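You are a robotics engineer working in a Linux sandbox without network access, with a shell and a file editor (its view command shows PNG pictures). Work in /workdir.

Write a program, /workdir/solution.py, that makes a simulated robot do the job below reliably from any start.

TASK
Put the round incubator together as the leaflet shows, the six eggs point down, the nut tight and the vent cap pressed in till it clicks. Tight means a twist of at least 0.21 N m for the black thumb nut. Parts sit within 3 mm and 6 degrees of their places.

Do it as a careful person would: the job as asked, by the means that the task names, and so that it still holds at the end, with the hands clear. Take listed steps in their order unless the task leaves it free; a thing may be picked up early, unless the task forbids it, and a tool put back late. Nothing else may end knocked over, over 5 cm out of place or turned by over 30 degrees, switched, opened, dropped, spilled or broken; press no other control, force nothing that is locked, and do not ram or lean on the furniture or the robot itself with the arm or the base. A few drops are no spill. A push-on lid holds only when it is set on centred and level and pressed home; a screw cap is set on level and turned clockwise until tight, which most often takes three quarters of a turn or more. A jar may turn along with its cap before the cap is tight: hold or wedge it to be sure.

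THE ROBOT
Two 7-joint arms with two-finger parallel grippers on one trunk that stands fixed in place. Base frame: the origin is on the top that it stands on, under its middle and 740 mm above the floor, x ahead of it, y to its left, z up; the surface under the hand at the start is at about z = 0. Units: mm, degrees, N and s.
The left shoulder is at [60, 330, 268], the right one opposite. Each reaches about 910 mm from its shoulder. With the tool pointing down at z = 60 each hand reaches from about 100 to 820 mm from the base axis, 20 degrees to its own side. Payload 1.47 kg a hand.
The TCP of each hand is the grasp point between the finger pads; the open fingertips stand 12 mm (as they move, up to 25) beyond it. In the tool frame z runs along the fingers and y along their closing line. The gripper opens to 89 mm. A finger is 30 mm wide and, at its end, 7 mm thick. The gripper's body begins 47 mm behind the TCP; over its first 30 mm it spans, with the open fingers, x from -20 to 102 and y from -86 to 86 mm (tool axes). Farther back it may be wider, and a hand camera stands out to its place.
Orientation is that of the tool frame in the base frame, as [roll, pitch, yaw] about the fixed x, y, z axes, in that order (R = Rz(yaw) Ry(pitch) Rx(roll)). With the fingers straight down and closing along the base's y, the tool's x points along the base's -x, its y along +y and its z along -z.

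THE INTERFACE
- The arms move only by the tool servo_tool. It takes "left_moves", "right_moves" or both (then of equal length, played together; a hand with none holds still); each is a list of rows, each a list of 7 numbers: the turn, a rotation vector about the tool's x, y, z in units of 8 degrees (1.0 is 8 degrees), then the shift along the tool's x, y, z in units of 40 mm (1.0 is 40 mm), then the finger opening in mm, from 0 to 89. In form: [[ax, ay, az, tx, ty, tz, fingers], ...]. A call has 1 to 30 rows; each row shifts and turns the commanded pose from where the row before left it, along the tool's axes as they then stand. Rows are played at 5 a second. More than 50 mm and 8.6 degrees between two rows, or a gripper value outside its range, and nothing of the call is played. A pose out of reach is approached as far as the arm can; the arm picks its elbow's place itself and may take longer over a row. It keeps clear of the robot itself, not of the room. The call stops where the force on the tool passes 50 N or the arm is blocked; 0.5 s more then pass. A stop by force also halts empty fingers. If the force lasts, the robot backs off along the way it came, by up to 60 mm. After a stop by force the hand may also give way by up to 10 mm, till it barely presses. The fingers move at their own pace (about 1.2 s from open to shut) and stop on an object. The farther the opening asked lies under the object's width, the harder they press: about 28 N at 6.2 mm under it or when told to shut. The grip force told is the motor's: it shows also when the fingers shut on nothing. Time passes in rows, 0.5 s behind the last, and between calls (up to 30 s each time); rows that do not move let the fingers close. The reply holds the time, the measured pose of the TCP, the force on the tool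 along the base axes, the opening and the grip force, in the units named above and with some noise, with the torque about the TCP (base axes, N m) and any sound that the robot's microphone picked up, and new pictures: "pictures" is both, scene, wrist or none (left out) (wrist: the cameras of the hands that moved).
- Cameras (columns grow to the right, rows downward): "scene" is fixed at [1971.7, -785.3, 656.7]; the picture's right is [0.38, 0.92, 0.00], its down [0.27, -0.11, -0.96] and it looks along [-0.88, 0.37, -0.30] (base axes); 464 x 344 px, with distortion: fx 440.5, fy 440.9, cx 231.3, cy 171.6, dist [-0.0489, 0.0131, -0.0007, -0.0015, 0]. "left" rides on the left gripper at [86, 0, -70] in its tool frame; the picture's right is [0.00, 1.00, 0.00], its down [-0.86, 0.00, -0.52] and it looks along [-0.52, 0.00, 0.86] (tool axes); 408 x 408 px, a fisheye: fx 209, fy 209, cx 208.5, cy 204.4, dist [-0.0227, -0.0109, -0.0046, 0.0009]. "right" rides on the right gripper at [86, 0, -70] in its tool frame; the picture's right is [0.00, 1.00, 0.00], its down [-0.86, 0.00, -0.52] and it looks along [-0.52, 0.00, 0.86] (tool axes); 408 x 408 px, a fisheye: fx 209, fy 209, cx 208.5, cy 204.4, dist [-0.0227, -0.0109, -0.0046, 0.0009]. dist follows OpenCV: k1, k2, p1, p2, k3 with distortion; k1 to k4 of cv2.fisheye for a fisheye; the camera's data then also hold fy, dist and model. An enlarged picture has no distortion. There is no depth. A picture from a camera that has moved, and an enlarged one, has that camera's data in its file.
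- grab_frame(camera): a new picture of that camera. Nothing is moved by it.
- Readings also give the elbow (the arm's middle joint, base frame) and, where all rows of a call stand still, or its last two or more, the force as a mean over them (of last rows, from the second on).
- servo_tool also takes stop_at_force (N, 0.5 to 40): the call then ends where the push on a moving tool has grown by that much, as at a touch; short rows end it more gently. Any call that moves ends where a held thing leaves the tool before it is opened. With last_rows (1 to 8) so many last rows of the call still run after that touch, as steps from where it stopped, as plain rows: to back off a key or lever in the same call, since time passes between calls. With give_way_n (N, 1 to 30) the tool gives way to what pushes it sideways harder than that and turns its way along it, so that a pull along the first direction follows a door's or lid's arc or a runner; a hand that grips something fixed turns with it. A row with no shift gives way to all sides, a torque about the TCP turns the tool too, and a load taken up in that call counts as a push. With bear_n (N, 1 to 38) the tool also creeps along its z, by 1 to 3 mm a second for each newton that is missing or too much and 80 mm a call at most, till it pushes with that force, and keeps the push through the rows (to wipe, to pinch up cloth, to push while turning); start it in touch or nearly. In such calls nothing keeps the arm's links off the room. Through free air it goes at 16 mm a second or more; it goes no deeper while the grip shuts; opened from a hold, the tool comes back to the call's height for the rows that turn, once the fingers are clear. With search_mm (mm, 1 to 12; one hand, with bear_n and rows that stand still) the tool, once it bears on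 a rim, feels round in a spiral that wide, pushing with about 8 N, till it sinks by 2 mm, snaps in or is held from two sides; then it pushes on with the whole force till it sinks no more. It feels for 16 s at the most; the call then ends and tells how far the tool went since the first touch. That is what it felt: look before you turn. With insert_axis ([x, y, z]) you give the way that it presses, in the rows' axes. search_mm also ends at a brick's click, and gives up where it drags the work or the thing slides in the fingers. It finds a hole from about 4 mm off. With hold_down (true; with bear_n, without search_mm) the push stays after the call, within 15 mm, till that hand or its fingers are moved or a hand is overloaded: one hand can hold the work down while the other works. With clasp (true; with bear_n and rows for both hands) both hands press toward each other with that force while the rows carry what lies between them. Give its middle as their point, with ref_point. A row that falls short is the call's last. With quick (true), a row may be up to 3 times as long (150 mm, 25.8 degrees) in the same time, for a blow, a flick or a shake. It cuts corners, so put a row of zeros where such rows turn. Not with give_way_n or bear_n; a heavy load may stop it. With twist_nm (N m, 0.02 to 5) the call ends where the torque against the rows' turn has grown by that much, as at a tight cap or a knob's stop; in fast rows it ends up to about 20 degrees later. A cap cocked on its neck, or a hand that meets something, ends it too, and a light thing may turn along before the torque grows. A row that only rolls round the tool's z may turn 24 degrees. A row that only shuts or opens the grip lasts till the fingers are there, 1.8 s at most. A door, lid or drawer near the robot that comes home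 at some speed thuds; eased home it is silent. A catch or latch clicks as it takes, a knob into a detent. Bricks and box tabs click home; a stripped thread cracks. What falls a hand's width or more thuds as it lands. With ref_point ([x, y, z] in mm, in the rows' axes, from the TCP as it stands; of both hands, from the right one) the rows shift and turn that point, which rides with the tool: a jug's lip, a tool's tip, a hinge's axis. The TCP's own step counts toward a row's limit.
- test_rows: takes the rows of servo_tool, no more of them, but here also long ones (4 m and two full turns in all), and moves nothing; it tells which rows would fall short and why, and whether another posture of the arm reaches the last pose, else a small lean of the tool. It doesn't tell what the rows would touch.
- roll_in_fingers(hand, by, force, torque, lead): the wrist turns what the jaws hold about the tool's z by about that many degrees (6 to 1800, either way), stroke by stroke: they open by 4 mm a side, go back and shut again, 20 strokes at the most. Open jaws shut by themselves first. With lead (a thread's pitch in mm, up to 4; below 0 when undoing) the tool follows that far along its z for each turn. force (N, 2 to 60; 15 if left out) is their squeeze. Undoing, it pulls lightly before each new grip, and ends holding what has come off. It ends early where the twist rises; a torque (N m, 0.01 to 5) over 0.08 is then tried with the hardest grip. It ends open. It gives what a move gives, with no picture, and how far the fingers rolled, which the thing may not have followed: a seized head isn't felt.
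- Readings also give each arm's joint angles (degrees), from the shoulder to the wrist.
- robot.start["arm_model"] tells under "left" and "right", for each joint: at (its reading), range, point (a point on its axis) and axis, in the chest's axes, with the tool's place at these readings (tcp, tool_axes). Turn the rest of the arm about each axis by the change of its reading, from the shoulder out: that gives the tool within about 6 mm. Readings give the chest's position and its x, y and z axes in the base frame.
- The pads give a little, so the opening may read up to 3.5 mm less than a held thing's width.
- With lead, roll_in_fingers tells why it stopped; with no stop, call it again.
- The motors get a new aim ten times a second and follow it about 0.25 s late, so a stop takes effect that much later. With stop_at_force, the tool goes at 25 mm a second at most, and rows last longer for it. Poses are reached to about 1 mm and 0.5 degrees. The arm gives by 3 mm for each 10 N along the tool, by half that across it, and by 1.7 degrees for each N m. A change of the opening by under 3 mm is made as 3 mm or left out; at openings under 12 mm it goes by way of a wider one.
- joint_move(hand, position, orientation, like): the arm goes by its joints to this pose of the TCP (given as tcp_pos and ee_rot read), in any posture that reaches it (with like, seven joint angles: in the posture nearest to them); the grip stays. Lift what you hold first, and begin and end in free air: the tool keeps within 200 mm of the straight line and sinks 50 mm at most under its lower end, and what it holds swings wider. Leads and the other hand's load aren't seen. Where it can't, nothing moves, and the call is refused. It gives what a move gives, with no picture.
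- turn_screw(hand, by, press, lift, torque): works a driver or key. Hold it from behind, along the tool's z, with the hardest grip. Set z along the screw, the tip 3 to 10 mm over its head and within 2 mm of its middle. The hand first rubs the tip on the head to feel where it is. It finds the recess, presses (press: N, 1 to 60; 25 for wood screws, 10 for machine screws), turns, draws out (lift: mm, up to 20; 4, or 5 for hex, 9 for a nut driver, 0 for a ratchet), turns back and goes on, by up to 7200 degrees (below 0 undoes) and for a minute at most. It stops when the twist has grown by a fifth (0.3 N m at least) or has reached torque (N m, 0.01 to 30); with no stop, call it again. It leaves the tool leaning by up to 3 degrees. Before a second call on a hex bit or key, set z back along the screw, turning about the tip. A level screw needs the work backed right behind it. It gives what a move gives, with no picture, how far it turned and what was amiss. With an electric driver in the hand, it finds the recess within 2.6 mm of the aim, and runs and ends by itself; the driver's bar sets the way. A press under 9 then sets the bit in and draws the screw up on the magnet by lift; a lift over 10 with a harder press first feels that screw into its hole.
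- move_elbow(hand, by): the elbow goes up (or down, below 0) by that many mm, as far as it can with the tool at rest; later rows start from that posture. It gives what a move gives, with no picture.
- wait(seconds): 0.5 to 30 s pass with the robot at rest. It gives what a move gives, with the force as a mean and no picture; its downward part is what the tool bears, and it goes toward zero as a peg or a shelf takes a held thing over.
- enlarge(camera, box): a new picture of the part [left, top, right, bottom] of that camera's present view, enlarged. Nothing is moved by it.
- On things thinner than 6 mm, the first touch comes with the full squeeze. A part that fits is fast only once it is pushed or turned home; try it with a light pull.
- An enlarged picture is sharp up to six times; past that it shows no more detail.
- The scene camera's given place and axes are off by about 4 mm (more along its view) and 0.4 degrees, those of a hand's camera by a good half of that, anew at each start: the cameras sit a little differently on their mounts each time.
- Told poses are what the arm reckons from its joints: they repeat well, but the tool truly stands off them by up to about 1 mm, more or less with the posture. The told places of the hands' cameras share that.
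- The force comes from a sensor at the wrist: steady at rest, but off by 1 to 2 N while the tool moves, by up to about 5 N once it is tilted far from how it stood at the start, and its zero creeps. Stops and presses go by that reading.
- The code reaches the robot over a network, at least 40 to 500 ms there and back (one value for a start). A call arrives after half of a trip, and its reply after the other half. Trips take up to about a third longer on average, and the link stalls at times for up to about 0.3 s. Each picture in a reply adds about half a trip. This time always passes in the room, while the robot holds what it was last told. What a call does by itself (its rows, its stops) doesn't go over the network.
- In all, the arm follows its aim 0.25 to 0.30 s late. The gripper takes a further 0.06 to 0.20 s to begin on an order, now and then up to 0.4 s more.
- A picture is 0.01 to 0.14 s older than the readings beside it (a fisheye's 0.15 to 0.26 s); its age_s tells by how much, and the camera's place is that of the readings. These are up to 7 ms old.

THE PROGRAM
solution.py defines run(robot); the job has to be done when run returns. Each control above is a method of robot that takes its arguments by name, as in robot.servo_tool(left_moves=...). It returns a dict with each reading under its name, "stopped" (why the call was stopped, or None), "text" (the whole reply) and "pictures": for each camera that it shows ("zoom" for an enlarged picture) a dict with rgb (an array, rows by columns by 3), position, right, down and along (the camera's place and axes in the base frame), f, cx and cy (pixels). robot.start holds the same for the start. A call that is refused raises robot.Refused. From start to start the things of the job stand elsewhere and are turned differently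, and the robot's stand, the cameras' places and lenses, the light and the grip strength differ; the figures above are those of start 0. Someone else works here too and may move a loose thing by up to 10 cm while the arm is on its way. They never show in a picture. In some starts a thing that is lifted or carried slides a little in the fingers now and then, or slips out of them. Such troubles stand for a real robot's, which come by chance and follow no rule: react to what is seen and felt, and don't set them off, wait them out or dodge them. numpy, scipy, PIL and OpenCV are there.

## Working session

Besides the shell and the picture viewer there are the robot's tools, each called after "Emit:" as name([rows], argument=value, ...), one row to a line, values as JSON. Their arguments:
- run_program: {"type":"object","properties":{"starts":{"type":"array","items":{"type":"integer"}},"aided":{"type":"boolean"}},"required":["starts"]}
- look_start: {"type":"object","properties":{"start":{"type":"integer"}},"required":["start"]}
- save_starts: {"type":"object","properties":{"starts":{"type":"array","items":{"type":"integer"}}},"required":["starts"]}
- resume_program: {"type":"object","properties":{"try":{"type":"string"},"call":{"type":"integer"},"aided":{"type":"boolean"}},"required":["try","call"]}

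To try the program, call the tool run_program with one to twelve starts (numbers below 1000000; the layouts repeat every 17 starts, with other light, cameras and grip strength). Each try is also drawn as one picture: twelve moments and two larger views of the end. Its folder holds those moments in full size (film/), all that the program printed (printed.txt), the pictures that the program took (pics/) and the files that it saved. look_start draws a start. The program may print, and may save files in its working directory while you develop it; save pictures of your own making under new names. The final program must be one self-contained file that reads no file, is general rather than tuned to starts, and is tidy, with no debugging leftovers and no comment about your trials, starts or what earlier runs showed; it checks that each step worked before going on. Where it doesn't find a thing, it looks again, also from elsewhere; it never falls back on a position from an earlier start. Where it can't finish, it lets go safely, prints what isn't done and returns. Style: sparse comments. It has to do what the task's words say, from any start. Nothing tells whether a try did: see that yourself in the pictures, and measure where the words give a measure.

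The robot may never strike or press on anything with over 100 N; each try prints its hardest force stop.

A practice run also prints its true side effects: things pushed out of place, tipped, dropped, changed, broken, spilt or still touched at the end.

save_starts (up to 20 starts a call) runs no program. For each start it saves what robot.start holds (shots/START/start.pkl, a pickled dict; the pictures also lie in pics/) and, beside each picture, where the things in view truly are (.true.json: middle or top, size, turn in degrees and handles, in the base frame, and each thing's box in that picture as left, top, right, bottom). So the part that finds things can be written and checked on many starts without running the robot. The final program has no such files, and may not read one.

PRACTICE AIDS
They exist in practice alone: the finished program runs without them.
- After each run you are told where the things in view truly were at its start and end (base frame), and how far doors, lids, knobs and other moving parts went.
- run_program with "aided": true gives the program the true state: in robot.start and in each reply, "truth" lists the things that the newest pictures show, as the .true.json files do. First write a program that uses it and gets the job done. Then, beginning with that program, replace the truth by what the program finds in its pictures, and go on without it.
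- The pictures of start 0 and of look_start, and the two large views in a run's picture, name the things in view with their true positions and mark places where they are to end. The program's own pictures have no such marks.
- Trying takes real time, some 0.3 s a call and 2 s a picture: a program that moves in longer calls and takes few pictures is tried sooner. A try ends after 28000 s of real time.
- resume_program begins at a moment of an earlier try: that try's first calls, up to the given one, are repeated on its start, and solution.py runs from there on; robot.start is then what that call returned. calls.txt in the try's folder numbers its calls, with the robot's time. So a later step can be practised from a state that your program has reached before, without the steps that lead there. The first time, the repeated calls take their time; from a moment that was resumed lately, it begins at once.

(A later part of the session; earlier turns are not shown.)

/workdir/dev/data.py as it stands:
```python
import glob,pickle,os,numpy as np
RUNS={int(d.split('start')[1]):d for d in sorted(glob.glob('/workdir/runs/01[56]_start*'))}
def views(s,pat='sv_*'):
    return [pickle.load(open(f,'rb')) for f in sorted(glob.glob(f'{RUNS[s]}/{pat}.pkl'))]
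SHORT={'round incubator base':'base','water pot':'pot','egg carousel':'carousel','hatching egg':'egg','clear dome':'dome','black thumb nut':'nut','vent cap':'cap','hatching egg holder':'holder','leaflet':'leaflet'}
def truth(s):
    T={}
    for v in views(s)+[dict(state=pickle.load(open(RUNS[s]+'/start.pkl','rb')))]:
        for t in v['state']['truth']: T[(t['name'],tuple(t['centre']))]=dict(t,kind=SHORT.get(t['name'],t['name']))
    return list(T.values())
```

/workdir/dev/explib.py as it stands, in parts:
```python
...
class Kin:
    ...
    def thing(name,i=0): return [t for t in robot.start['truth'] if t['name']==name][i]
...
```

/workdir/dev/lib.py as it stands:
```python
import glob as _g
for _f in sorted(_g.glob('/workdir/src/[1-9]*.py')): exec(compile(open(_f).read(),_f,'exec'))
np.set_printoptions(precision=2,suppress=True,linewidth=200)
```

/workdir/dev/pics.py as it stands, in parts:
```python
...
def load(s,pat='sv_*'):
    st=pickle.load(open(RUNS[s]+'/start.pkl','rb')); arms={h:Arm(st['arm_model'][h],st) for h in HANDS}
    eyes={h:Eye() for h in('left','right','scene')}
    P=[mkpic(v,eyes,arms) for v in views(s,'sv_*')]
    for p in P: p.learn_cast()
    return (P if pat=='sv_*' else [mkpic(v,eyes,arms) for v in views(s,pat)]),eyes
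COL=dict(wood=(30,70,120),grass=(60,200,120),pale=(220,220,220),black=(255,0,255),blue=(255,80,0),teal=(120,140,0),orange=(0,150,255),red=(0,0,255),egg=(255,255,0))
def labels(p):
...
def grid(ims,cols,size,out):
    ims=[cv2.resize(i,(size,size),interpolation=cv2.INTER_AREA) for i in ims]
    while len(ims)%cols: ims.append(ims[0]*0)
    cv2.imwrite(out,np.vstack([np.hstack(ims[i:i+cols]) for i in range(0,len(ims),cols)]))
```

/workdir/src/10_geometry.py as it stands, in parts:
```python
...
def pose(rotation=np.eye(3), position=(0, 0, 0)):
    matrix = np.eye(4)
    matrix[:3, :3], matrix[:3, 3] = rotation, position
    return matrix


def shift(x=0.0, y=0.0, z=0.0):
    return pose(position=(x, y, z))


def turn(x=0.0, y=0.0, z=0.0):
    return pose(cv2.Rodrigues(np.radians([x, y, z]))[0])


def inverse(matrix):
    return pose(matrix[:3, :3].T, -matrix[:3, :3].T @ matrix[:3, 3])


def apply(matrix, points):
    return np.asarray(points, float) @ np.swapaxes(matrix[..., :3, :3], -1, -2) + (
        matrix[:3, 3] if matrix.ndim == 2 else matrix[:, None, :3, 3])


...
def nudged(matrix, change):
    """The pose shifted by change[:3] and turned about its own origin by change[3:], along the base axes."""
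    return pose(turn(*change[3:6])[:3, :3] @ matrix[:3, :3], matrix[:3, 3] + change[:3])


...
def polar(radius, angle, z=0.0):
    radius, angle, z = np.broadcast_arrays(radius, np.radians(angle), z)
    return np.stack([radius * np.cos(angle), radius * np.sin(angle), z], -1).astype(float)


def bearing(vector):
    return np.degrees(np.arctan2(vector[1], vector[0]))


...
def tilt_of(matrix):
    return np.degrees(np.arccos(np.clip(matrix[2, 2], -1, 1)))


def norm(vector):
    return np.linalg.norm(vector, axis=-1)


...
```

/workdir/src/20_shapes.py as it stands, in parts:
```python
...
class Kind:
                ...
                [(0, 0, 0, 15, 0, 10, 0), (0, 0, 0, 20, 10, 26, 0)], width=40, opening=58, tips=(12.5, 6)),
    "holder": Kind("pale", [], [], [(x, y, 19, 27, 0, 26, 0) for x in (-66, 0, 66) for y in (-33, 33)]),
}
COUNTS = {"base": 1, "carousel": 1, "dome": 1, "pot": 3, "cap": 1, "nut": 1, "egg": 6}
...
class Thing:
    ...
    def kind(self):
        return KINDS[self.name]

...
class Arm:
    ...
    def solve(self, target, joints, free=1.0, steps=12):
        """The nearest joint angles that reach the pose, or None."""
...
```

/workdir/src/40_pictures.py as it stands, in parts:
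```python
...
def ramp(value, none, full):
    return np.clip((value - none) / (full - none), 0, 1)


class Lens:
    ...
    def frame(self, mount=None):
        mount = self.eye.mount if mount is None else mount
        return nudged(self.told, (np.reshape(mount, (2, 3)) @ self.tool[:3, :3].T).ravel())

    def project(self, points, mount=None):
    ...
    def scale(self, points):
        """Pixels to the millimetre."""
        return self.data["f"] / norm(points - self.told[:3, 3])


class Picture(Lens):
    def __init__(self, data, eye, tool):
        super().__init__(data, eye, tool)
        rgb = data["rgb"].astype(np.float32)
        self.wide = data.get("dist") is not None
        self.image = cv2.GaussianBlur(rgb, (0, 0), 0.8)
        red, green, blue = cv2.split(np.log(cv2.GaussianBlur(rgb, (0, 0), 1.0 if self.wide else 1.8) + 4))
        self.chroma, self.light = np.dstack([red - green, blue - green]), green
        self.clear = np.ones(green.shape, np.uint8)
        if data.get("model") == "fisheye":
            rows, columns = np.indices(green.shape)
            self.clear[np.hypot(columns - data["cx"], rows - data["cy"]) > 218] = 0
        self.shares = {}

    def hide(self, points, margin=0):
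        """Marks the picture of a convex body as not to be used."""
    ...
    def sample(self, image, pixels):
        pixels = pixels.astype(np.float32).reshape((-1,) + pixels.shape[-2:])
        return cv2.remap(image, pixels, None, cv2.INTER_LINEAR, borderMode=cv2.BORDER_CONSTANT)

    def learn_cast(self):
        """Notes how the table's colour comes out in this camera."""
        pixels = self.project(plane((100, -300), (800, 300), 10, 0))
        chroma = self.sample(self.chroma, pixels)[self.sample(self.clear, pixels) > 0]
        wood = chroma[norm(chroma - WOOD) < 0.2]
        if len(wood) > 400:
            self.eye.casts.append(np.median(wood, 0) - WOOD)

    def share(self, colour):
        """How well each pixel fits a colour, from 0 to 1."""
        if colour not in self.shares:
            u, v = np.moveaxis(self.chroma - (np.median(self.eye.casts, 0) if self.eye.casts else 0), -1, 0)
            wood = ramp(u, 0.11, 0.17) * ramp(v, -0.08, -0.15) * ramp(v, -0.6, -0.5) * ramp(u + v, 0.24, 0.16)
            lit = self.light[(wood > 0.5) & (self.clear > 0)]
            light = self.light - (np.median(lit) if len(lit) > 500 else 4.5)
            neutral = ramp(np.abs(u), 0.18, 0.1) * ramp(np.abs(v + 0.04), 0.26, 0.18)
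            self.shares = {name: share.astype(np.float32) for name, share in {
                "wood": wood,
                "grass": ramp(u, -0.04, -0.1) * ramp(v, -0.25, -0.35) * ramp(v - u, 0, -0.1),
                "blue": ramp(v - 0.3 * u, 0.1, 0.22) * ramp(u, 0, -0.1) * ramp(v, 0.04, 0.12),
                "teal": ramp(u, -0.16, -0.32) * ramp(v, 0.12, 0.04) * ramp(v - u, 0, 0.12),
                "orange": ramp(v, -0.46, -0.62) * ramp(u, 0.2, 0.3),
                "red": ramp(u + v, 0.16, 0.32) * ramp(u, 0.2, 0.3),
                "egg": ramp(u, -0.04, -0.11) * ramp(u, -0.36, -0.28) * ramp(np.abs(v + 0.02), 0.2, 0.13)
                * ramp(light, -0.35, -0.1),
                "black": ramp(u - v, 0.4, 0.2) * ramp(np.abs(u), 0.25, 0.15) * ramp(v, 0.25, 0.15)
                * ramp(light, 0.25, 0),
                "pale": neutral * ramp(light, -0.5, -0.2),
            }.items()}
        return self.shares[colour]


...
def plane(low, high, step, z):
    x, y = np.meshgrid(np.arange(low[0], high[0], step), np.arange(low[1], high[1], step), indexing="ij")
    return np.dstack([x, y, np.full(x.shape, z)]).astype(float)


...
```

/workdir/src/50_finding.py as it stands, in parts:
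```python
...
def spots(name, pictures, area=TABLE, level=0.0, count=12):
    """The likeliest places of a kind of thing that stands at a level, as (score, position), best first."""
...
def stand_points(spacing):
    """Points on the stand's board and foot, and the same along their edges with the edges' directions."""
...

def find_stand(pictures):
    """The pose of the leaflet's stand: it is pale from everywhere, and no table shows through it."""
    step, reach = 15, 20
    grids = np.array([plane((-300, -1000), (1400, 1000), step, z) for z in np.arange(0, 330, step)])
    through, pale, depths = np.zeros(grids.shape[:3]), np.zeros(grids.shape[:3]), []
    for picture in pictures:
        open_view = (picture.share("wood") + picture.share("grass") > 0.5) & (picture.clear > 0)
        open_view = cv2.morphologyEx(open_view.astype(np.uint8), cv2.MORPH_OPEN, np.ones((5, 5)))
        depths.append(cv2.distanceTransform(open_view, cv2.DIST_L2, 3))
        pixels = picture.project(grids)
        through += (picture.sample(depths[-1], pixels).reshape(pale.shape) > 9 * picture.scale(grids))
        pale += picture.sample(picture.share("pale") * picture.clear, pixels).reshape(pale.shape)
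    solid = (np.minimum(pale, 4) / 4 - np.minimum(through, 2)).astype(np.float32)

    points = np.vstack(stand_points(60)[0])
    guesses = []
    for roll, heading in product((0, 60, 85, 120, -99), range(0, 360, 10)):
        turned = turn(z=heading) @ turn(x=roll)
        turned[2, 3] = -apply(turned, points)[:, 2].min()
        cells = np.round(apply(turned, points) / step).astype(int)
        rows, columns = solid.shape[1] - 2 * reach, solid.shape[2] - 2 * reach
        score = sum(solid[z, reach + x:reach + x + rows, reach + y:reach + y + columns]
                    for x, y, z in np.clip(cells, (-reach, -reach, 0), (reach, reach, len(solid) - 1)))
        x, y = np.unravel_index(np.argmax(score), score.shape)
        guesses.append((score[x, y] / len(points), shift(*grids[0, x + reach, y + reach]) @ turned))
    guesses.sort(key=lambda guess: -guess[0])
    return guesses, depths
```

View /tmp/a.png

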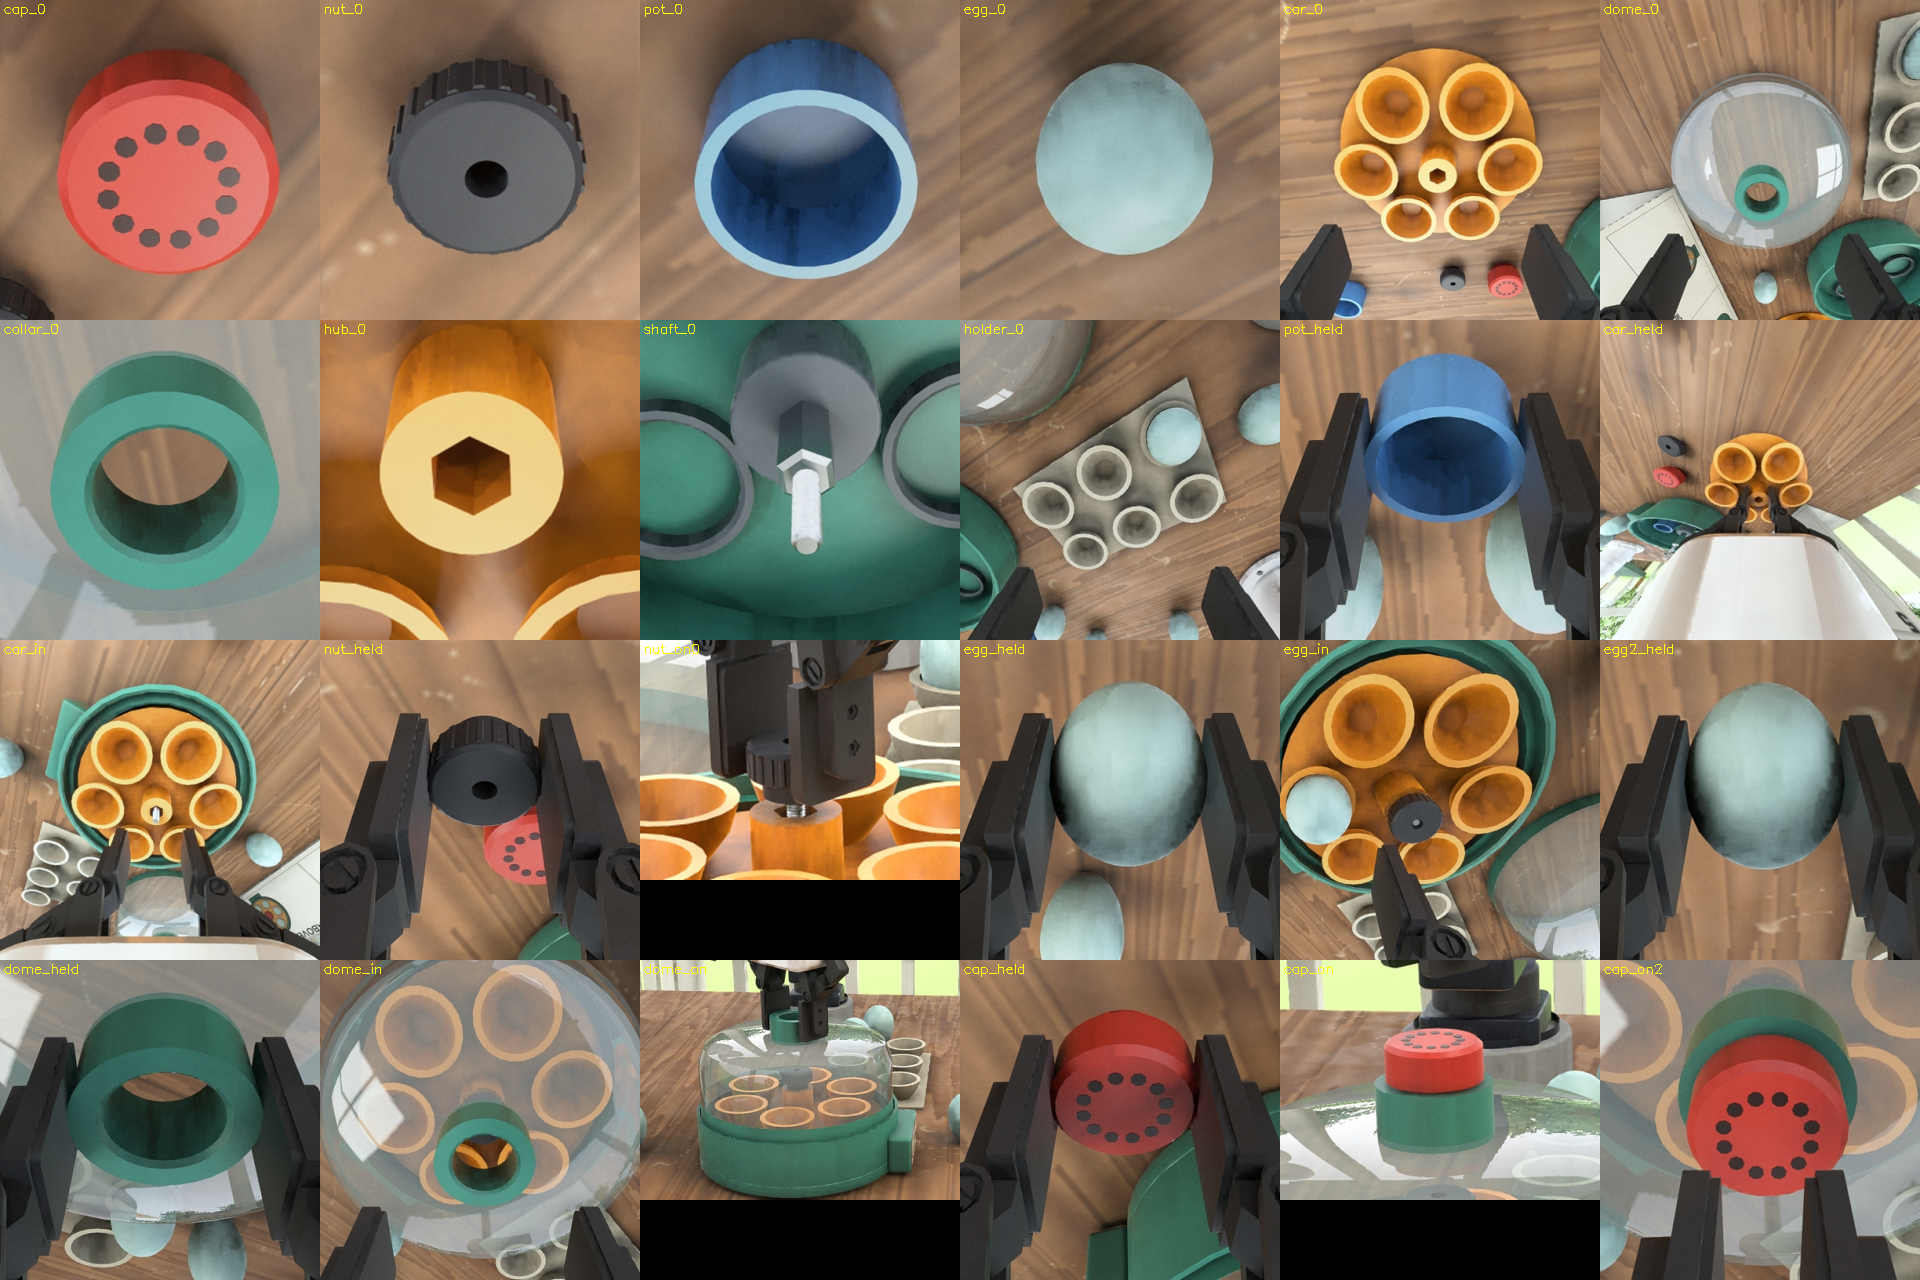

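```bash
cd /workdir/dev; cat > t2.py <<'EOF'
from pics import *
import time,sys
def true_things(s):
    out={}
    for t in truth(s):
        out.setdefault(t['kind'],[]).append(t)
    return out
if __name__=='__main__':
  for s in range(17):
    P,e=load(s); T=true_things(s); line=f'{s:2d} '
    P=[p for p in P if p.name!='sv_scene']
    t0=time.time()
    for k,n in COUNTS.items():
        f=spots(k,P,count=n+3); tr=np.array([t['centre'][:2] for t in T.get(k,[])])
        d=[norm(tr-p[:2]).min() for _,p in f]
        good=[sc for (sc,_),x in zip(f,d) if x<14]; bad=[sc for (sc,_),x in zip(f,d) if x>=14]
        line+=f"{k} {len(good)}/{len(tr)} {min(good,default=-9):.2f}>{max(bad,default=-9):.2f} e{max([x for x in d if x<14],default=-1):.0f} | "
    print(line,round(time.time()-t0,1))
EOF
python t2.py; python - <<'EOF'
import sys; sys.path.insert(0,'/workdir/dev')
from data import *
for t in truth(1): print({k:v for k,v in t.items() if k not in('box',)})
EOF
```

```text
 0 base 1/1 0.73>0.15 e10 | carousel 1/1 0.73>0.00 e5 | dome 1/1 0.89>0.37 e4 | pot 3/3 0.98>0.21 e5 | cap 1/1 0.95>0.26 e3 | nut 1/1 0.85>0.86 e5 | egg 6/6 0.98>0.57 e5 |  3.2
 1 base 1/1 0.73>0.09 e4 | carousel 1/1 0.62>0.00 e2 | dome 1/1 0.85>0.33 e1 | pot 3/3 1.00>0.08 e4 | cap 1/1 0.98>0.05 e2 | nut 1/1 0.73>0.85 e5 | egg 6/6 0.74>0.46 e12 |  3.2
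 2 base 1/1 0.76>0.19 e9 | carousel 1/1 0.80>0.03 e3 | dome 1/1 0.88>0.37 e4 | pot 3/3 0.94>0.14 e6 | cap 1/1 0.91>0.33 e2 | nut 0/1 -9.00>0.85 e-1 | egg 6/6 0.95>0.53 e6 |  3.4
 3 base 1/1 0.74>0.17 e5 | carousel 1/1 0.50>0.04 e3 | dome 1/1 0.89>0.39 e6 | pot 3/3 0.98>0.12 e7 | cap 1/1 0.98>0.32 e4 | nut 0/1 -9.00>0.85 e-1 | egg 6/6 0.97>0.55 e3 |  3.7
 4 base 1/1 0.74>0.22 e5 | carousel 1/1 0.76>0.03 e3 | dome 1/1 0.86>0.32 e3 | pot 3/3 0.98>0.15 e5 | cap 1/1 0.97>0.46 e5 | nut 0/1 -9.00>0.87 e-1 | egg 6/6 0.97>0.44 e4 |  3.6
 5 base 1/1 0.73>0.04 e6 | carousel 1/1 0.77>0.00 e1 | dome 1/1 0.91>0.30 e4 | pot 3/3 0.99>0.25 e2 | cap 1/1 0.99>0.47 e1 | nut 0/1 -9.00>0.90 e-1 | egg 6/6 0.99>0.51 e4 |  3.5
 6 base 1/1 0.76>0.02 e6 | carousel 1/1 0.43>0.00 e7 | dome 1/1 0.90>0.37 e3 | pot 3/3 0.16>0.00 e6 | cap 1/1 0.97>0.01 e3 | nut 1/1 0.66>0.78 e7 | egg 6/6 0.97>0.53 e5 |  3.5
 7 base 1/1 0.78>0.22 e6 | carousel 1/1 0.35>0.04 e6 | dome 1/1 0.90>0.36 e6 | pot 3/3 0.99>0.18 e5 | cap 1/1 0.94>0.35 e4 | nut 0/1 -9.00>0.89 e-1 | egg 6/6 0.90>0.56 e10 |  3.5
 8 base 1/1 0.74>0.06 e2 | carousel 1/1 0.87>0.03 e4 | dome 1/1 0.88>0.42 e2 | pot 3/3 0.95>0.09 e4 | cap 1/1 0.91>0.31 e3 | nut 0/1 -9.00>0.87 e-1 | egg 6/6 0.96>0.36 e4 |  3.4
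 9 base 1/1 0.70>0.07 e8 | carousel 1/1 0.90>0.02 e2 | dome 1/1 0.88>0.38 e2 | pot 3/3 0.98>0.17 e4 | cap 1/1 0.98>0.21 e3 | nut 0/1 -9.00>0.86 e-1 | egg 6/6 0.97>0.46 e3 |  3.4
10 base 1/1 0.73>0.13 e9 | carousel 1/1 0.79>0.02 e9 | dome 1/1 0.87>0.36 e3 | pot 3/3 0.99>0.10 e7 | cap 1/1 0.96>0.20 e4 | nut 1/1 0.58>0.80 e7 | egg 6/6 0.98>0.53 e4 |  3.4
11 base 1/1 0.75>0.02 e9 | carousel 1/1 0.56>0.00 e4 | dome 1/1 0.87>0.31 e5 | pot 3/3 0.98>0.00 e8 | cap 1/1 0.93>0.00 e6 | nut 1/1 0.72>0.79 e4 | egg 6/6 0.98>0.50 e4 |  3.3
12 base 1/1 0.75>0.15 e6 | carousel 1/1 0.37>0.02 e3 | dome 1/1 0.92>0.38 e2 | pot 3/3 0.97>0.13 e1 | cap 1/1 0.97>0.25 e6 | nut 0/1 -9.00>0.88 e-1 | egg 6/6 0.93>0.58 e3 |  3.3
13 base 1/1 0.79>0.19 e5 | carousel 1/1 0.72>0.00 e2 | dome 1/1 0.87>0.33 e4 | pot 3/3 0.99>0.26 e5 | cap 1/1 0.95>0.26 e5 | nut 1/1 0.86>0.89 e4 | egg 6/6 0.97>0.71 e7 |  3.2
14 base 1/1 0.75>0.21 e3 | carousel 1/1 0.68>0.04 e2 | dome 1/1 0.87>0.39 e3 | pot 3/3 1.00>0.16 e1 | cap 1/1 0.98>0.41 e3 | nut 1/1 0.69>0.82 e4 | egg 6/6 0.94>0.51 e3 |  3.4
15 base 1/1 0.73>0.18 e9 | carousel 1/1 0.82>0.03 e1 | dome 1/1 0.89>0.36 e2 | pot 3/3 0.99>0.14 e3 | cap 1/1 0.98>0.30 e4 | nut 0/1 -9.00>0.84 e-1 | egg 6/6 0.98>0.58 e2 |  3.4
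16 base 1/1 0.78>0.05 e2 | carousel 1/1 0.64>0.00 e3 | dome 1/1 0.84>0.33 e3 | pot 3/3 0.96>0.13 e5 | cap 1/1 0.92>0.19 e5 | nut 0/1 -9.00>0.87 e-1 | egg 6/6 0.94>0.44 e5 |  3.4
{'name': 'round incubator base', 'centre': [474.0, 48.0, 46.0], 'size': [200.0, 216.0, 92.0], 'yaw': 180.0, 'tilt': 0, 'foot_top_z': [0.0, 92.0], 'kind': 'base'}
{'name': 'water pot', 'centre': [687.0, 176.0, 13.0], 'size': [42.0, 42.0, 25.0], 'yaw': -77.0, 'tilt': 0, 'foot_top_z': [0.0, 25.0], 'kind': 'pot'}
{'name': 'water pot', 'centre': [605.0, -39.0, 13.0], 'size': [42.0, 42.0, 25.0], 'yaw': -179.0, 'tilt': 0, 'foot_top_z': [0.0, 25.0], 'kind': 'pot'}
{'name': 'water pot', 'centre': [618.0, 110.0, 13.0], 'size': [42.0, 42.0, 25.0], 'yaw': 161.0, 'tilt': 0, 'foot_top_z': [0.0, 25.0], 'kind': 'pot'}
{'name': 'egg carousel', 'centre': [796.0, -38.0, 17.0], 'size': [170.0, 167.0, 34.0], 'yaw': 121.0, 'tilt': 0, 'foot_top_z': [0.0, 34.0], 'kind': 'carousel'}
{'name': 'hatching egg', 'centre': [648.0, -46.0, 21.0], 'size': [42.0, 42.0, 55.0], 'yaw': -64.0, 'tilt': 84, 'foot_top_z': [-7.0, 48.0], 'kind': 'egg'}
{'name': 'hatching egg', 'centre': [97.0, 103.0, 27.0], 'size': [42.0, 42.0, 55.0], 'yaw': 49.0, 'tilt': 0, 'foot_top_z': [0.0, 55.0], 'kind': 'egg'}
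{'name': 'hatching egg', 'centre': [151.0, 216.0, 27.0], 'size': [42.0, 42.0, 55.0], 'yaw': 109.0, 'tilt': 0, 'foot_top_z': [0.0, 55.0], 'kind': 'egg'}
{'name': 'hatching egg', 'centre': [311.0, 156.0, 32.0], 'size': [42.0, 42.0, 55.0], 'yaw': 176.0, 'tilt': 16, 'foot_top_z': [0.0, 64.0], 'kind': 'egg'}
{'name': 'hatching egg', 'centre': [415.0, 266.0, 27.0], 'size': [42.0, 42.0, 55.0], 'yaw': -23.0, 'tilt': 0, 'foot_top_z': [0.0, 55.0], 'kind': 'egg'}
{'name': 'hatching egg', 'centre': [297.0, 225.0, 27.0], 'size': [42.0, 42.0, 55.0], 'yaw': -80.0, 'tilt': 0, 'foot_top_z': [0.0, 55.0], 'kind': 'egg'}
{'name': 'clear dome', 'centre': [277.0, -36.0, 48.0], 'size': [189.0, 189.0, 95.0], 'yaw': -150.0, 'tilt': 0, 'foot_top_z': [0.0, 95.0], 'kind': 'dome'}
{'name': 'black thumb nut', 'centre': [713.0, 355.0, 9.0], 'size': [31.0, 31.0, 18.0], 'yaw': 148.0, 'tilt': 0, 'foot_top_z': [0.0, 18.0], 'kind': 'nut'}
{'name': 'vent cap', 'centre': [810.0, 127.0, 13.0], 'size': [40.0, 40.0, 26.0], 'yaw': 0.0, 'tilt': 0, 'foot_top_z': [0.0, 26.0], 'kind': 'cap'}
{'name': 'hatching egg holder', 'centre': [242.0, 132.0, 13.0], 'size': [196.0, 128.0, 26.0], 'yaw': 174.0, 'tilt': 0, 'foot_top_z': [0.0, 26.0], 'kind': 'holder'}
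{'name': 'leaflet', 'centre': [797.0, -259.0, 147.0], 'size': [420.0, 193.0, 265.0], 'yaw': 135.0, 'tilt': 5, 'foot_top_z': [-3.0, 297.0], 'kind': 'leaflet'}
```

```bash
cd /workdir/dev; cat > t3.py <<'EOF'
from pics import *
import time
ims=[]
for s in range(17):
    P,e=load(s); t=[t for t in truth(s) if t['kind']=='leaflet'][0]
    P=[p for p in P if p.name!='sv_scene' and p.name[-1] not in '01']
    t0=time.time(); g,d=find_stand(P)
    G=g[0][1]; c=apply(G,(0,0,132.5))
    print(s,round(g[0][0],2),round(g[1][0],2),c,t['centre'],round(bearing(G[:3,0])),t['yaw'],round(tilt_of(G)),t['tilt'],round(time.time()-t0,1))
    E=apply(G,stand_points(15)[1][:,:3])
    if s in(0,1,6,11,16,4):
      best=sorted(P,key=lambda p:-p.sample(p.clear,p.project(E)[None]).sum()*p.scale(E).mean())[:4]
      for p in best:
        im=cv2.resize(p.data['rgb'][...,::-1],None,fx=2,fy=2)
        for u in p.project(E): cv2.circle(im,tuple((u*2+.5).astype(int)),3,(255,0,255),-1)
        ims.append(im)
grid(ims,6,320,'/tmp/a.png')
EOF
python t3.py
```

```text
0 0.98 0.97 [ 555.   -604.75   20.35] [423.0, 314.0, 133.0] 0 0.0 120 0 0.7
1 0.98 0.98 [535.07 643.01  20.35] [797.0, -259.0, 147.0] -170 135.0 120 5 0.6
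2 0.91 0.89 [ 420.   -379.75   20.35] [426.0, -307.0, 133.0] 0 -178.0 120 0 0.6
3 0.91 0.87 [ 405.   -379.75   20.35] [404.0, -305.0, 133.0] 0 -178.0 120 0 0.7
4 0.97 0.95 [ 435.   -394.75   20.35] [430.0, -319.0, 133.0] 0 -180.0 120 0 0.7
5 0.99 0.99 [627.37 674.38  20.35] [590.0, -253.0, 133.0] 150 180.0 120 0 0.7
6 0.93 0.92 [639.75 680.    20.35] [857.0, 8.0, 149.0] 90 46.0 120 9 0.7
7 0.99 0.98 [555.   599.75  20.35] [400.0, -331.0, 133.0] 180 180.0 120 0 0.6
8 0.84 0.84 [435.   384.13  74.82] [452.0, 305.0, 133.0] 180 -1.0 99 0 0.7
9 0.9 0.89 [375.   389.75  20.35] [374.0, 310.0, 133.0] 180 1.0 120 0 0.6
10 0.91 0.86 [ 465.   -394.75   20.35] [464.0, -316.0, 133.0] 0 -180.0 120 0 0.7
11 0.99 0.99 [570.   584.75  20.35] [803.0, -343.0, 130.0] 180 -6.0 120 73 0.6
12 0.93 0.92 [ 480.   -390.25   20.35] [472.0, -308.0, 133.0] 180 -178.0 120 0 0.6
13 0.98 0.98 [510.   599.75  20.35] [505.0, -313.0, 133.0] 180 179.0 120 0 0.6
14 0.94 0.94 [540.   644.75  20.35] [430.0, -319.0, 133.0] 180 -180.0 120 0 0.5
15 0.96 0.92 [ 350.88 -440.25   74.82] [390.0, -307.0, 133.0] 140 -178.0 99 0 0.5
16 0.79 0.75 [615.  65. 131.] [589.0, 47.0, 133.0] -40 -44.0 0 0 0.6/workdir/dev/t3.py:12: RuntimeWarning: overflow encountered in scalar negative
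  best=sorted(P,key=lambda p:-p.sample(p.clear,p.project(E)[None]).sum()*p.scale(E).mean())[:4]
```

View /tmp/a.png

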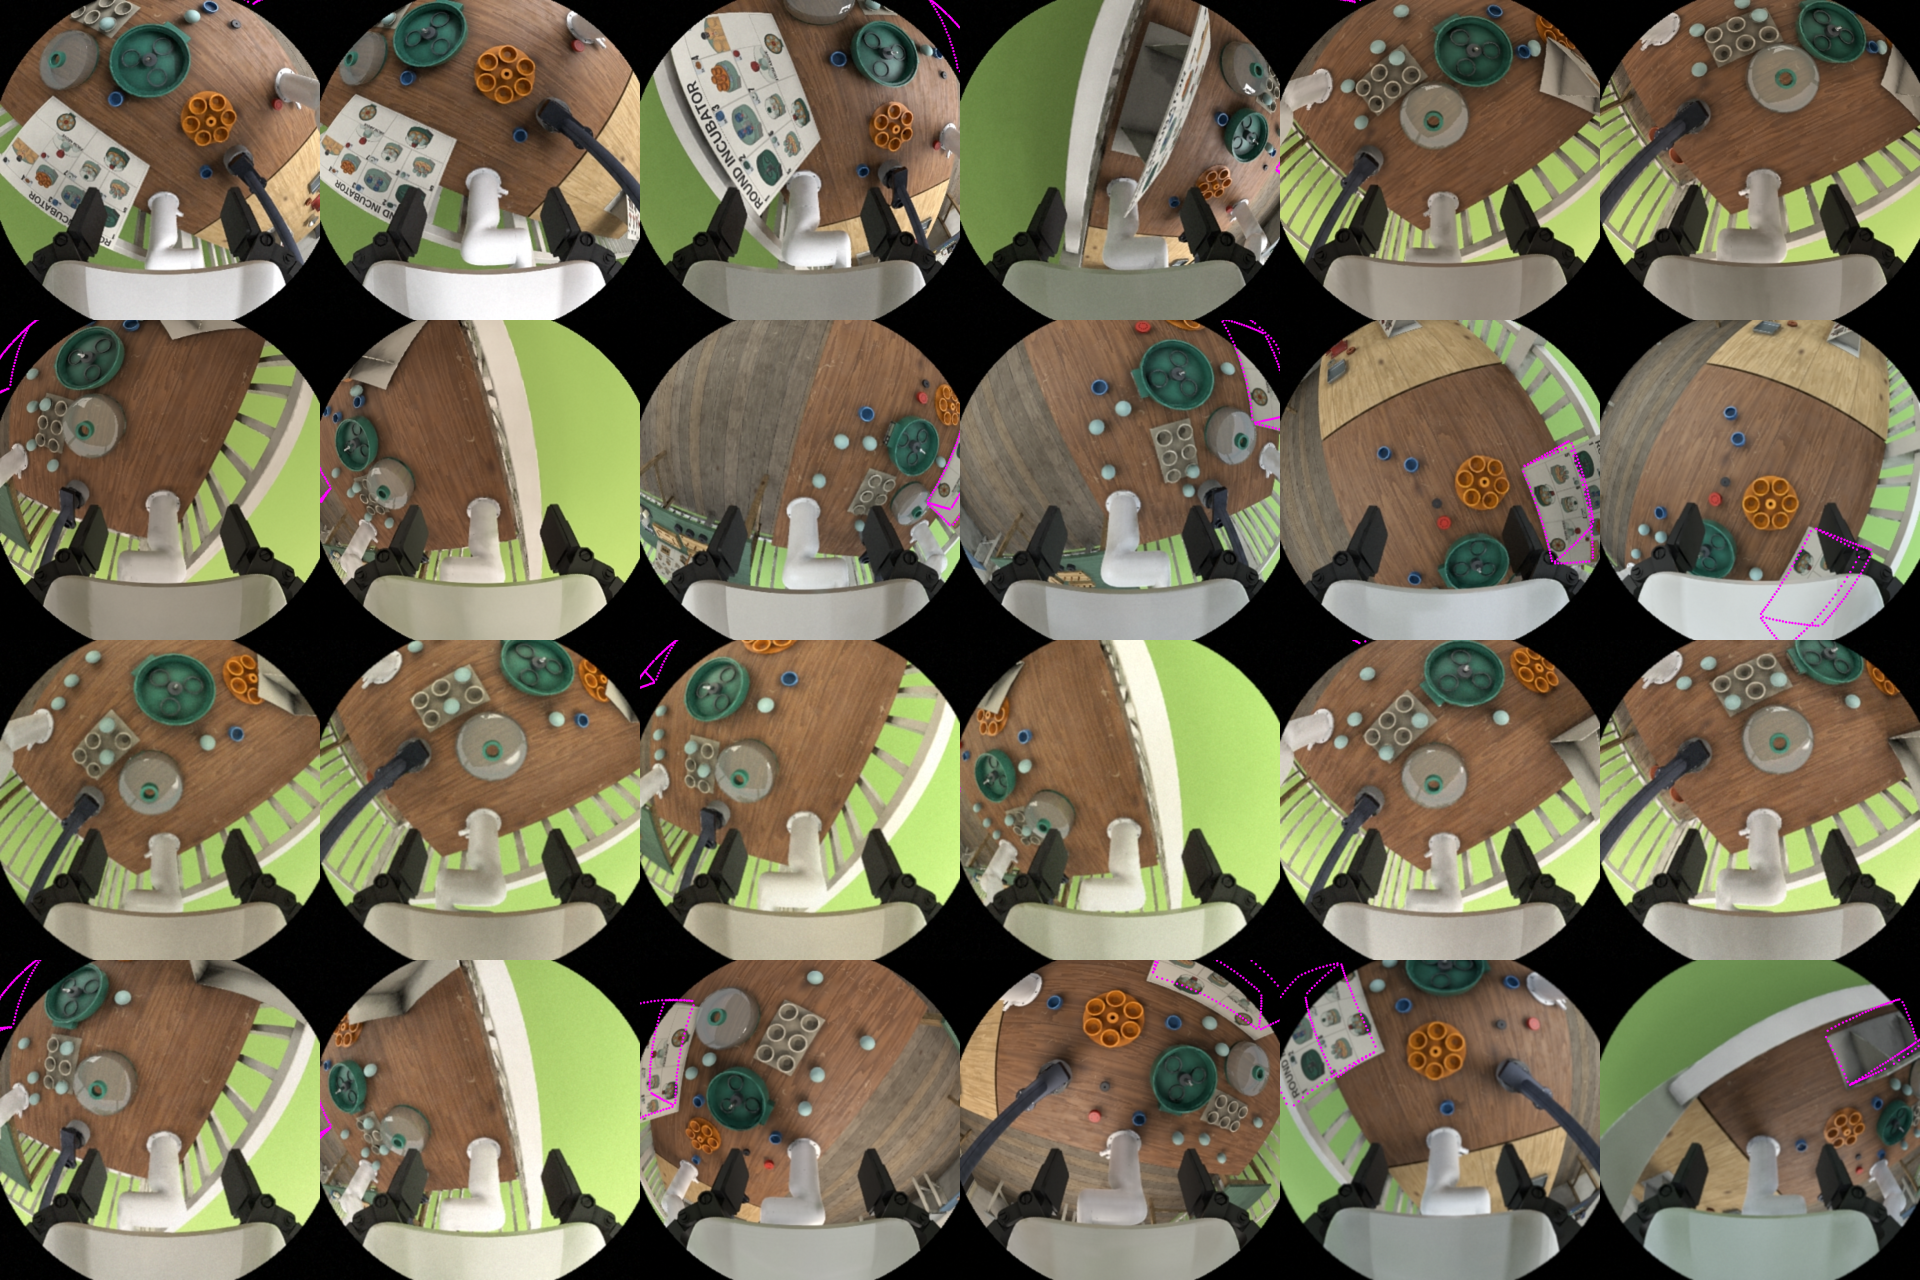

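```bash
cd /workdir; python - <<'EOF'
import re
p='src/40_pictures.py'; s=open(p).read()
s=s.replace('''        self.shares = {}

    def hide(self''','''        self.shares, self.slopes = {}, {}

    def hide(self''')
s=s.replace('''    def learn_cast(self):''','''    def edge_strength(self, pixels, normals, colour=None):
        """How sharply the picture, or its share of a colour, changes along the normals; 0 where it is hidden."""
        if colour not in self.slopes:
            image = self.image if colour is None else 100 * cv2.GaussianBlur(self.share(colour), (0, 0), 1.2)[..., None]
            down, right = np.gradient(image, axis=(0, 1))
            self.slopes[colour] = np.dstack([(right * right).sum(2), 2 * (right * down).sum(2), (down * down).sum(2)])
            self.slopes[colour][cv2.erode(self.clear, np.ones((3, 3))) == 0] = 0
        slopes = self.sample(self.slopes[colour], pixels)
        x, y = normals[..., 0], normals[..., 1]
        return np.sqrt(np.abs(slopes[..., 0] * x * x + slopes[..., 1] * x * y + slopes[..., 2] * y * y))

    def learn_cast(self):''')
s=s.replace('''        pixels = pixels.astype(np.float32).reshape((-1,) + pixels.shape[-2:])
        return cv2.remap(image, pixels, None, cv2.INTER_LINEAR, borderMode=cv2.BORDER_CONSTANT)
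''','''        rows = pixels.astype(np.float32).reshape((-1,) + pixels.shape[-2:])
        values = cv2.remap(image.astype(np.float32, copy=False), rows, None, cv2.INTER_LINEAR)
        return values.reshape(pixels.shape[:-1] + image.shape[2:])
''')
s=s.replace('''            self.shares = {name: share.astype(np.float32) for name, share in {
                "wood": wood,
                "grass": ramp(u, -0.04, -0.1) * ramp(v, -0.25, -0.35) * ramp(v - u, 0, -0.1),
''','''            self.shares = {name: share.astype(np.float32) for name, share in {
                "wood": wood,
                "ground": np.maximum(wood, ramp(u, -0.04, -0.1) * ramp(v, -0.25, -0.35) * ramp(v - u, 0, -0.1)),
''')
open(p,'w').write(s)

p='src/20_shapes.py'; s=open(p).read()
s=s.replace('''    "holder": Kind("pale", [], [], [(x, y, 19, 27, 0, 26, 0) for x in (-66, 0, 66) for y in (-33, 33)]),
}''','''    "holder": Kind("pale", [], [(r, 26, *c) for c in WELLS for r in (21, 25.7)],
                   [(*c, 19, 26, 0, 26, 0) for c in WELLS]),
}''')
s=s.replace('''EGG = [''','''WELLS = list(product((-66, 0, 66), (-33, 33)))
EGG = [''')
open(p,'w').write(s)
EOF
cat > src/45_fitting.py <<'EOF'


# ---------------------------------------------------------------- fitting shapes to edges

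def silhouette(thing, lens, count=64):
    """Points around a thing as the lens sees it, with their tangents, in the thing's frame."""
    camera = apply(inverse(thing.pose), lens.told[:3, 3])
    body = np.vstack([polar(r, np.arange(0, 360, 5), z) for r, z in thing.kind.outline])
    along, *across = np.linalg.svd([thing.kind.middle - camera])[2]
    flat = (body - camera) @ np.transpose(across) / ((body - camera) @ along)[:, None]
    corners = cv2.convexHull((1000 * flat).astype(np.float32), returnPoints=False).ravel()
    corners = np.r_[corners, corners[0]]
    way = np.r_[0, np.cumsum(norm(np.diff(flat[corners], axis=0)))]
    points, ahead, behind = (
        np.transpose([np.interp((np.arange(count) + lead) / count * way[-1] % way[-1], way, axis)
                      for axis in body[corners].T]) for lead in (0, 0.3, -0.3))
    rays = (points - camera) / norm(points - camera)[:, None]
    return np.c_[points, ahead - behind - rays * ((ahead - behind) * rays).sum(1, keepdims=True)]


def marks_of(thing, lens):
    """The edges that a thing should show: rows of a point and its tangent."""
    if thing.name == "stand":
        return stand_points(15)[1]
    marks = [silhouette(thing, lens, 64 if thing.kind.radius < 50 else 120)] if thing.kind.outline else []
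    for radius, z, x, y in thing.kind.rims:
        angles = np.linspace(0, 360, 16 + round(radius), endpoint=False)
        marks.append(np.c_[polar(radius, angles, z) + (x, y, 0), polar(1, angles + 90)])
    return np.vstack(marks)


def drawn(marks, poses, lens):
    """Where marks fall in a picture, and their normals there."""
    pixels = lens.project(apply(poses, marks[:, :3]))
    tangents = lens.project(apply(poses, marks[:, :3] + 0.01 * marks[:, 3:])) - pixels
    return pixels, tangents[..., ::-1] * (1, -1) / np.maximum(norm(tangents), 1e-9)[..., None]


def best_pose(thing, pictures, poses, colour=None):
    """Gives a thing the one of many similar poses that lies best on the pictures' edges."""
    poses, score = np.array(poses), 0
    for picture in pictures:
        strength = picture.edge_strength(*drawn(marks_of(thing, picture), poses, picture), colour)
        score = score + (strength / (strength + 10)).mean(1)
    thing.pose = poses[np.argmax(score)]
    return score.max() / len(pictures)


def nearest_edges(picture, pixels, normals, reach, colour):
    """How far along each normal the edge lies, and whether there is one."""
    offsets = np.arange(-np.ceil(reach) - 1, np.ceil(reach) + 1.1, 0.5)
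    along = pixels[:, None] + normals[:, None] * offsets[:, None]
    profile = cv2.GaussianBlur(picture.edge_strength(along, normals[:, None], colour), (5, 1), 1.2)
    before, here, after = profile[:, :-2], profile[:, 1:-1], profile[:, 2:]
    peaks = here * (here >= before) * (here > after) * np.exp(-(offsets[1:-1] / reach) ** 2)
    best = np.arange(len(pixels)), np.argmax(peaks, 1)
    fine = 0.25 * (before - after)[best] / np.minimum((before - 2 * here + after)[best], -1e-6)
    clear = picture.sample(picture.clear, along).min(1) > 0.5
    return offsets[1:-1][best[1]] + fine, clear & (peaks[best] > 0) & (here[best] > 3), clear


def freedoms(x=0.0, y=0.0, z=0.0, roll=0.0, pitch=0.0, yaw=0.0, axes=np.eye(4)):
    """The ways in which a pose may change, each as large as is usual."""
    sizes = np.diag([x, y, z, roll, pitch, yaw])
    return sizes[sizes.any(1)] @ np.kron(np.eye(2), axes[:3, :3].T)


def fit(thing, pictures, freedom, reaches=(2.5, 1.5, 1.0, 0.7), colour=None, calibrate=False):
    """Moves a thing, and with calibrate the camera on its mount, onto the edges; gives the share that it meets."""
    mounting = freedoms(2.5, 2.5, 2.5, 0.3, 0.3, 0.3)
    start, count = thing.pose, len(freedom)
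    values = np.zeros(count + 6 * calibrate)
    if calibrate:
        values[count:] = pictures[0].eye.mount / np.diag(mounting)

    def misses(values):
        moved = nudged(start, values[:count] @ freedom)
        mount = values[count:] @ mounting if calibrate else None
        return np.concatenate([((picture.project(apply(moved, points), mount) - edges) * normals).sum(1)
                               for picture, points, edges, normals in matches])

    for reach in reaches:
        matches, widths, expected = [], [], 0
        for picture in pictures:
            marks = marks_of(thing, picture)
            pixels, normals = drawn(marks, thing.pose, picture)
            width = max(1.5, reach * picture.scale(thing.pose[:3, 3]))
            offsets, found, clear = nearest_edges(picture, pixels, normals, width, colour)
            if found.any():
                matches.append((picture, marks[found, :3], (pixels + normals * offsets[:, None])[found], normals[found]))
                widths += [width] * found.sum()
            expected += clear.sum()
        if len(widths) < 12:
            return 0.0
        widths, miss = np.array(widths), misses(values)
        slopes = np.transpose([(misses(values + 0.01 * unit) - miss) / 0.01 for unit in np.eye(len(values))])
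        change = np.zeros(len(values))
        for _ in range(8):
            weights = 0.3 / (0.15 + (0.3 * widths) ** 2 * (0.3 + ((miss + slopes @ change) / (0.3 * widths)) ** 2))
            change = -np.linalg.solve(slopes.T * weights @ slopes + np.eye(len(values)), slopes.T * weights @ miss + values)
        values = values + change
        thing.pose = nudged(start, values[:count] @ freedom)
        if calibrate:
            pictures[0].eye.mount = values[count:] @ mounting
    return float(np.exp(-(misses(values) / (0.6 * widths)) ** 2).sum() / max(expected, 30))
EOF
python - <<'EOF'
p='/workdir/src/50_finding.py'; s=open(p).read()
i=s.index('def find_stand')
s=s[:i]+'''def bare_table(pictures, step=5):
    """A grid on the table's level, where it has been seen bare, and how far each cell is inside the table's edge."""
    grid = plane((-300, -1000), (1400, 1000), step, 0)
    views = sum(p.sample(p.share("wood") * p.clear, p.project(grid)) > 0.7 for p in pictures)
    bare = cv2.morphologyEx((views >= 2).astype(np.uint8), cv2.MORPH_OPEN, np.ones((5, 5)))
    _, patches, sizes, _ = cv2.connectedComponentsWithStats(bare)
    top = np.zeros_like(bare)
    cv2.fillConvexPoly(top, cv2.convexHull(cv2.findNonZero(np.uint8(patches == 1 + np.argmax(sizes[1:, 4])))), 1)
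    return grid, (views >= 1) & (top > 0), step * cv2.distanceTransform(top, cv2.DIST_L2, 5)


def find_stand(pictures, table):
    """The leaflet's stand: it is pale, has long straight edges, and no ground shows through it."""
    step, reach = 15, 20
    grids = np.array([plane((-300, -1000), (1400, 1000), step, z) for z in np.arange(0, 330, step)])
    through, pale, border, depths = 0, 0, 0, []
    for picture in pictures:
        ground = np.uint8((picture.share("ground") > 0.5) & (picture.clear > 0))
        ground = cv2.morphologyEx(ground, cv2.MORPH_OPEN, np.ones((5, 5)))
        sheet = np.uint8((picture.share("pale") > 0.5) & (picture.clear > 0))
        sheet = cv2.morphologyEx(sheet, cv2.MORPH_OPEN, np.ones((5, 5)))
        depths.append(cv2.distanceTransform(ground, cv2.DIST_L2, 3))
        edge = cv2.dilate(ground, np.ones((5, 5))) & cv2.dilate(sheet, np.ones((5, 5)))
        pixels, scale = picture.project(grids), picture.scale(grids)
        through = through + (picture.sample(depths[-1], pixels) > 12 * scale)
        pale = pale + picture.sample(sheet, pixels)
        border = border + (picture.sample(99 - cv2.distanceTransform(1 - edge, cv2.DIST_L2, 3), pixels) > 99 - 8 * scale)
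    solid = np.float32(np.minimum(pale, 3) / 6 - np.minimum(through, 2))
    border = np.float32(np.minimum(border, 5) / 5 * (through == 0))
    on_table = table[2][::3, ::3][reach:-reach, reach:-reach] > 20

    def gathered(volume, points):
        cells = np.clip(np.round(points / step).astype(int), (-reach, -reach, 0), (reach, reach, len(volume) - 1))
        return sum(volume[z, reach + x:, reach + y:][:len(on_table), :on_table.shape[1]] for x, y, z in cells) / len(cells)

    faces, edges = stand_points(50)
    faces, guesses = np.vstack(faces), []
    for roll, heading in product((0, 10, -10, 60, 75, 90, 120, -99), range(0, 360, 6)):
        turned = turn(z=heading) @ turn(x=roll)
        turned[2, 3] = -apply(turned, faces)[:, 2].min()
        score = gathered(solid, apply(turned, faces)) + gathered(border, apply(turned, edges[:, :3])) - 9 * ~on_table
        x, y = np.unravel_index(np.argmax(score), score.shape)
        guesses.append((score[x, y], roll, shift(*grids[0, x + reach, y + reach]) @ turned))
    guesses.sort(key=lambda guess: -guess[0])
    return guesses, depths
'''
open(p,'w').write(s)
EOF
cd dev; sed -i 's/grass=(60,200,120),//' pics.py; cat > t3.py <<'EOF'
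from pics import *
import time
ims=[]
for s in range(17):
    P,e=load(s); t=[t for t in truth(s) if t['kind']=='leaflet'][0]
    P=[p for p in P if p.name!='sv_scene' and p.name[-1] not in '01']
    t0=time.time(); tb=bare_table(P); g,d=find_stand(P,tb)
    G=g[0][2]; c=apply(G,(0,0,132.5))
    print(s,[(round(float(x[0]),2),x[1]) for x in g[:5]],c,t['centre'],round(bearing(G[:3,0])),t['yaw'],round(tilt_of(G)),t['tilt'],round(time.time()-t0,1))
    ims.append(np.dstack([tb[1]*255,(tb[2]>0)*120,tb[2]*0]).astype(np.uint8)[::-1,::-1])
grid(ims,6,300,'/tmp/a.png')
EOF
python t3.py
```

```text
0 [(1.16, 0), (0.97, 120), (0.9, 0), (0.89, 90), (0.86, 120)] [420. 320. 131.] [423.0, 314.0, 133.0] 0 0.0 0 0 1.0
1 [(0.74, 0), (0.72, 10), (0.71, 10), (0.7, 75), (0.67, 60)] [ 810. -250.  131.] [797.0, -259.0, 147.0] 132 135.0 0 5 1.0
2 [(1.11, 0), (1.01, 120), (0.94, 0), (0.94, 120), (0.83, 10)] [ 420. -310.  131.] [426.0, -307.0, 133.0] 180 -178.0 0 0 0.9
3 [(1.07, 0), (0.99, 0), (0.95, 120), (0.85, 120), (0.8, 10)] [ 405. -310.  131.] [404.0, -305.0, 133.0] 180 -178.0 0 0 1.0
4 [(1.1, 120), (1.05, 0), (0.89, 120), (0.89, 120), (0.86, 0)] [ 435.   -379.75   20.35] [430.0, -319.0, 133.0] 0 -180.0 120 0 0.9
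5 [(1.11, -10), (1.1, 0), (0.97, 120), (0.84, -10), (0.8, 0)] [ 585.   -273.01  145.77] [590.0, -253.0, 133.0] 180 180.0 10 0 1.0
6 [(0.74, 10), (0.7, 60), (0.63, 75), (0.61, 60), (0.61, 75)] [857.1    4.6  145.77] [857.0, 8.0, 149.0] 48 46.0 10 9 1.1
7 [(1.03, 120), (0.98, 0), (0.8, 120), (0.79, 120), (0.78, 90)] [ 390.   -394.75   20.35] [400.0, -331.0, 133.0] 0 180.0 120 0 1.2
8 [(1.13, 0), (1.01, 0), (0.99, 120), (0.97, 120), (0.87, 10)] [450. 305. 131.] [452.0, 305.0, 133.0] 0 -1.0 0 0 1.2
9 [(1.07, 0), (1.05, 120), (0.86, 0), (0.84, 0), (0.8, 10)] [375. 305. 131.] [374.0, 310.0, 133.0] 0 1.0 0 0 1.1
10 [(1.1, 0), (1.0, 120), (0.87, 10), (0.83, 0), (0.81, 120)] [ 465. -325.  131.] [464.0, -316.0, 133.0] 180 -180.0 0 0 1.1
11 [(0.89, 75), (0.88, 90), (0.75, 90), (0.75, 75), (0.69, 0)] [ 811.62 -347.28  127.12] [803.0, -343.0, 130.0] -6 -6.0 75 73 1.2
12 [(1.06, 0), (0.95, 120), (0.93, 0), (0.84, 120), (0.8, 0)] [ 480. -310.  131.] [472.0, -308.0, 133.0] 180 -178.0 0 0 1.1
13 [(1.05, 0), (1.03, 120), (0.81, 120), (0.8, 0), (0.77, 10)] [ 510. -310.  131.] [505.0, -313.0, 133.0] 180 179.0 0 0 1.0
14 [(1.08, 120), (1.06, 0), (0.89, 120), (0.89, 0), (0.86, 120)] [ 435.   -379.75   20.35] [430.0, -319.0, 133.0] 0 -180.0 120 0 1.0
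15 [(0.97, 0), (0.97, 120), (0.88, 10), (0.88, 0), (0.87, 10)] [ 390. -310.  131.] [390.0, -307.0, 133.0] 180 -178.0 0 0 0.9
16 [(1.15, 0), (1.0, -10), (0.99, 0), (0.88, 0), (0.85, 0)] [600.  50. 131.] [589.0, 47.0, 133.0] -42 -44.0 0 0 1.0
```

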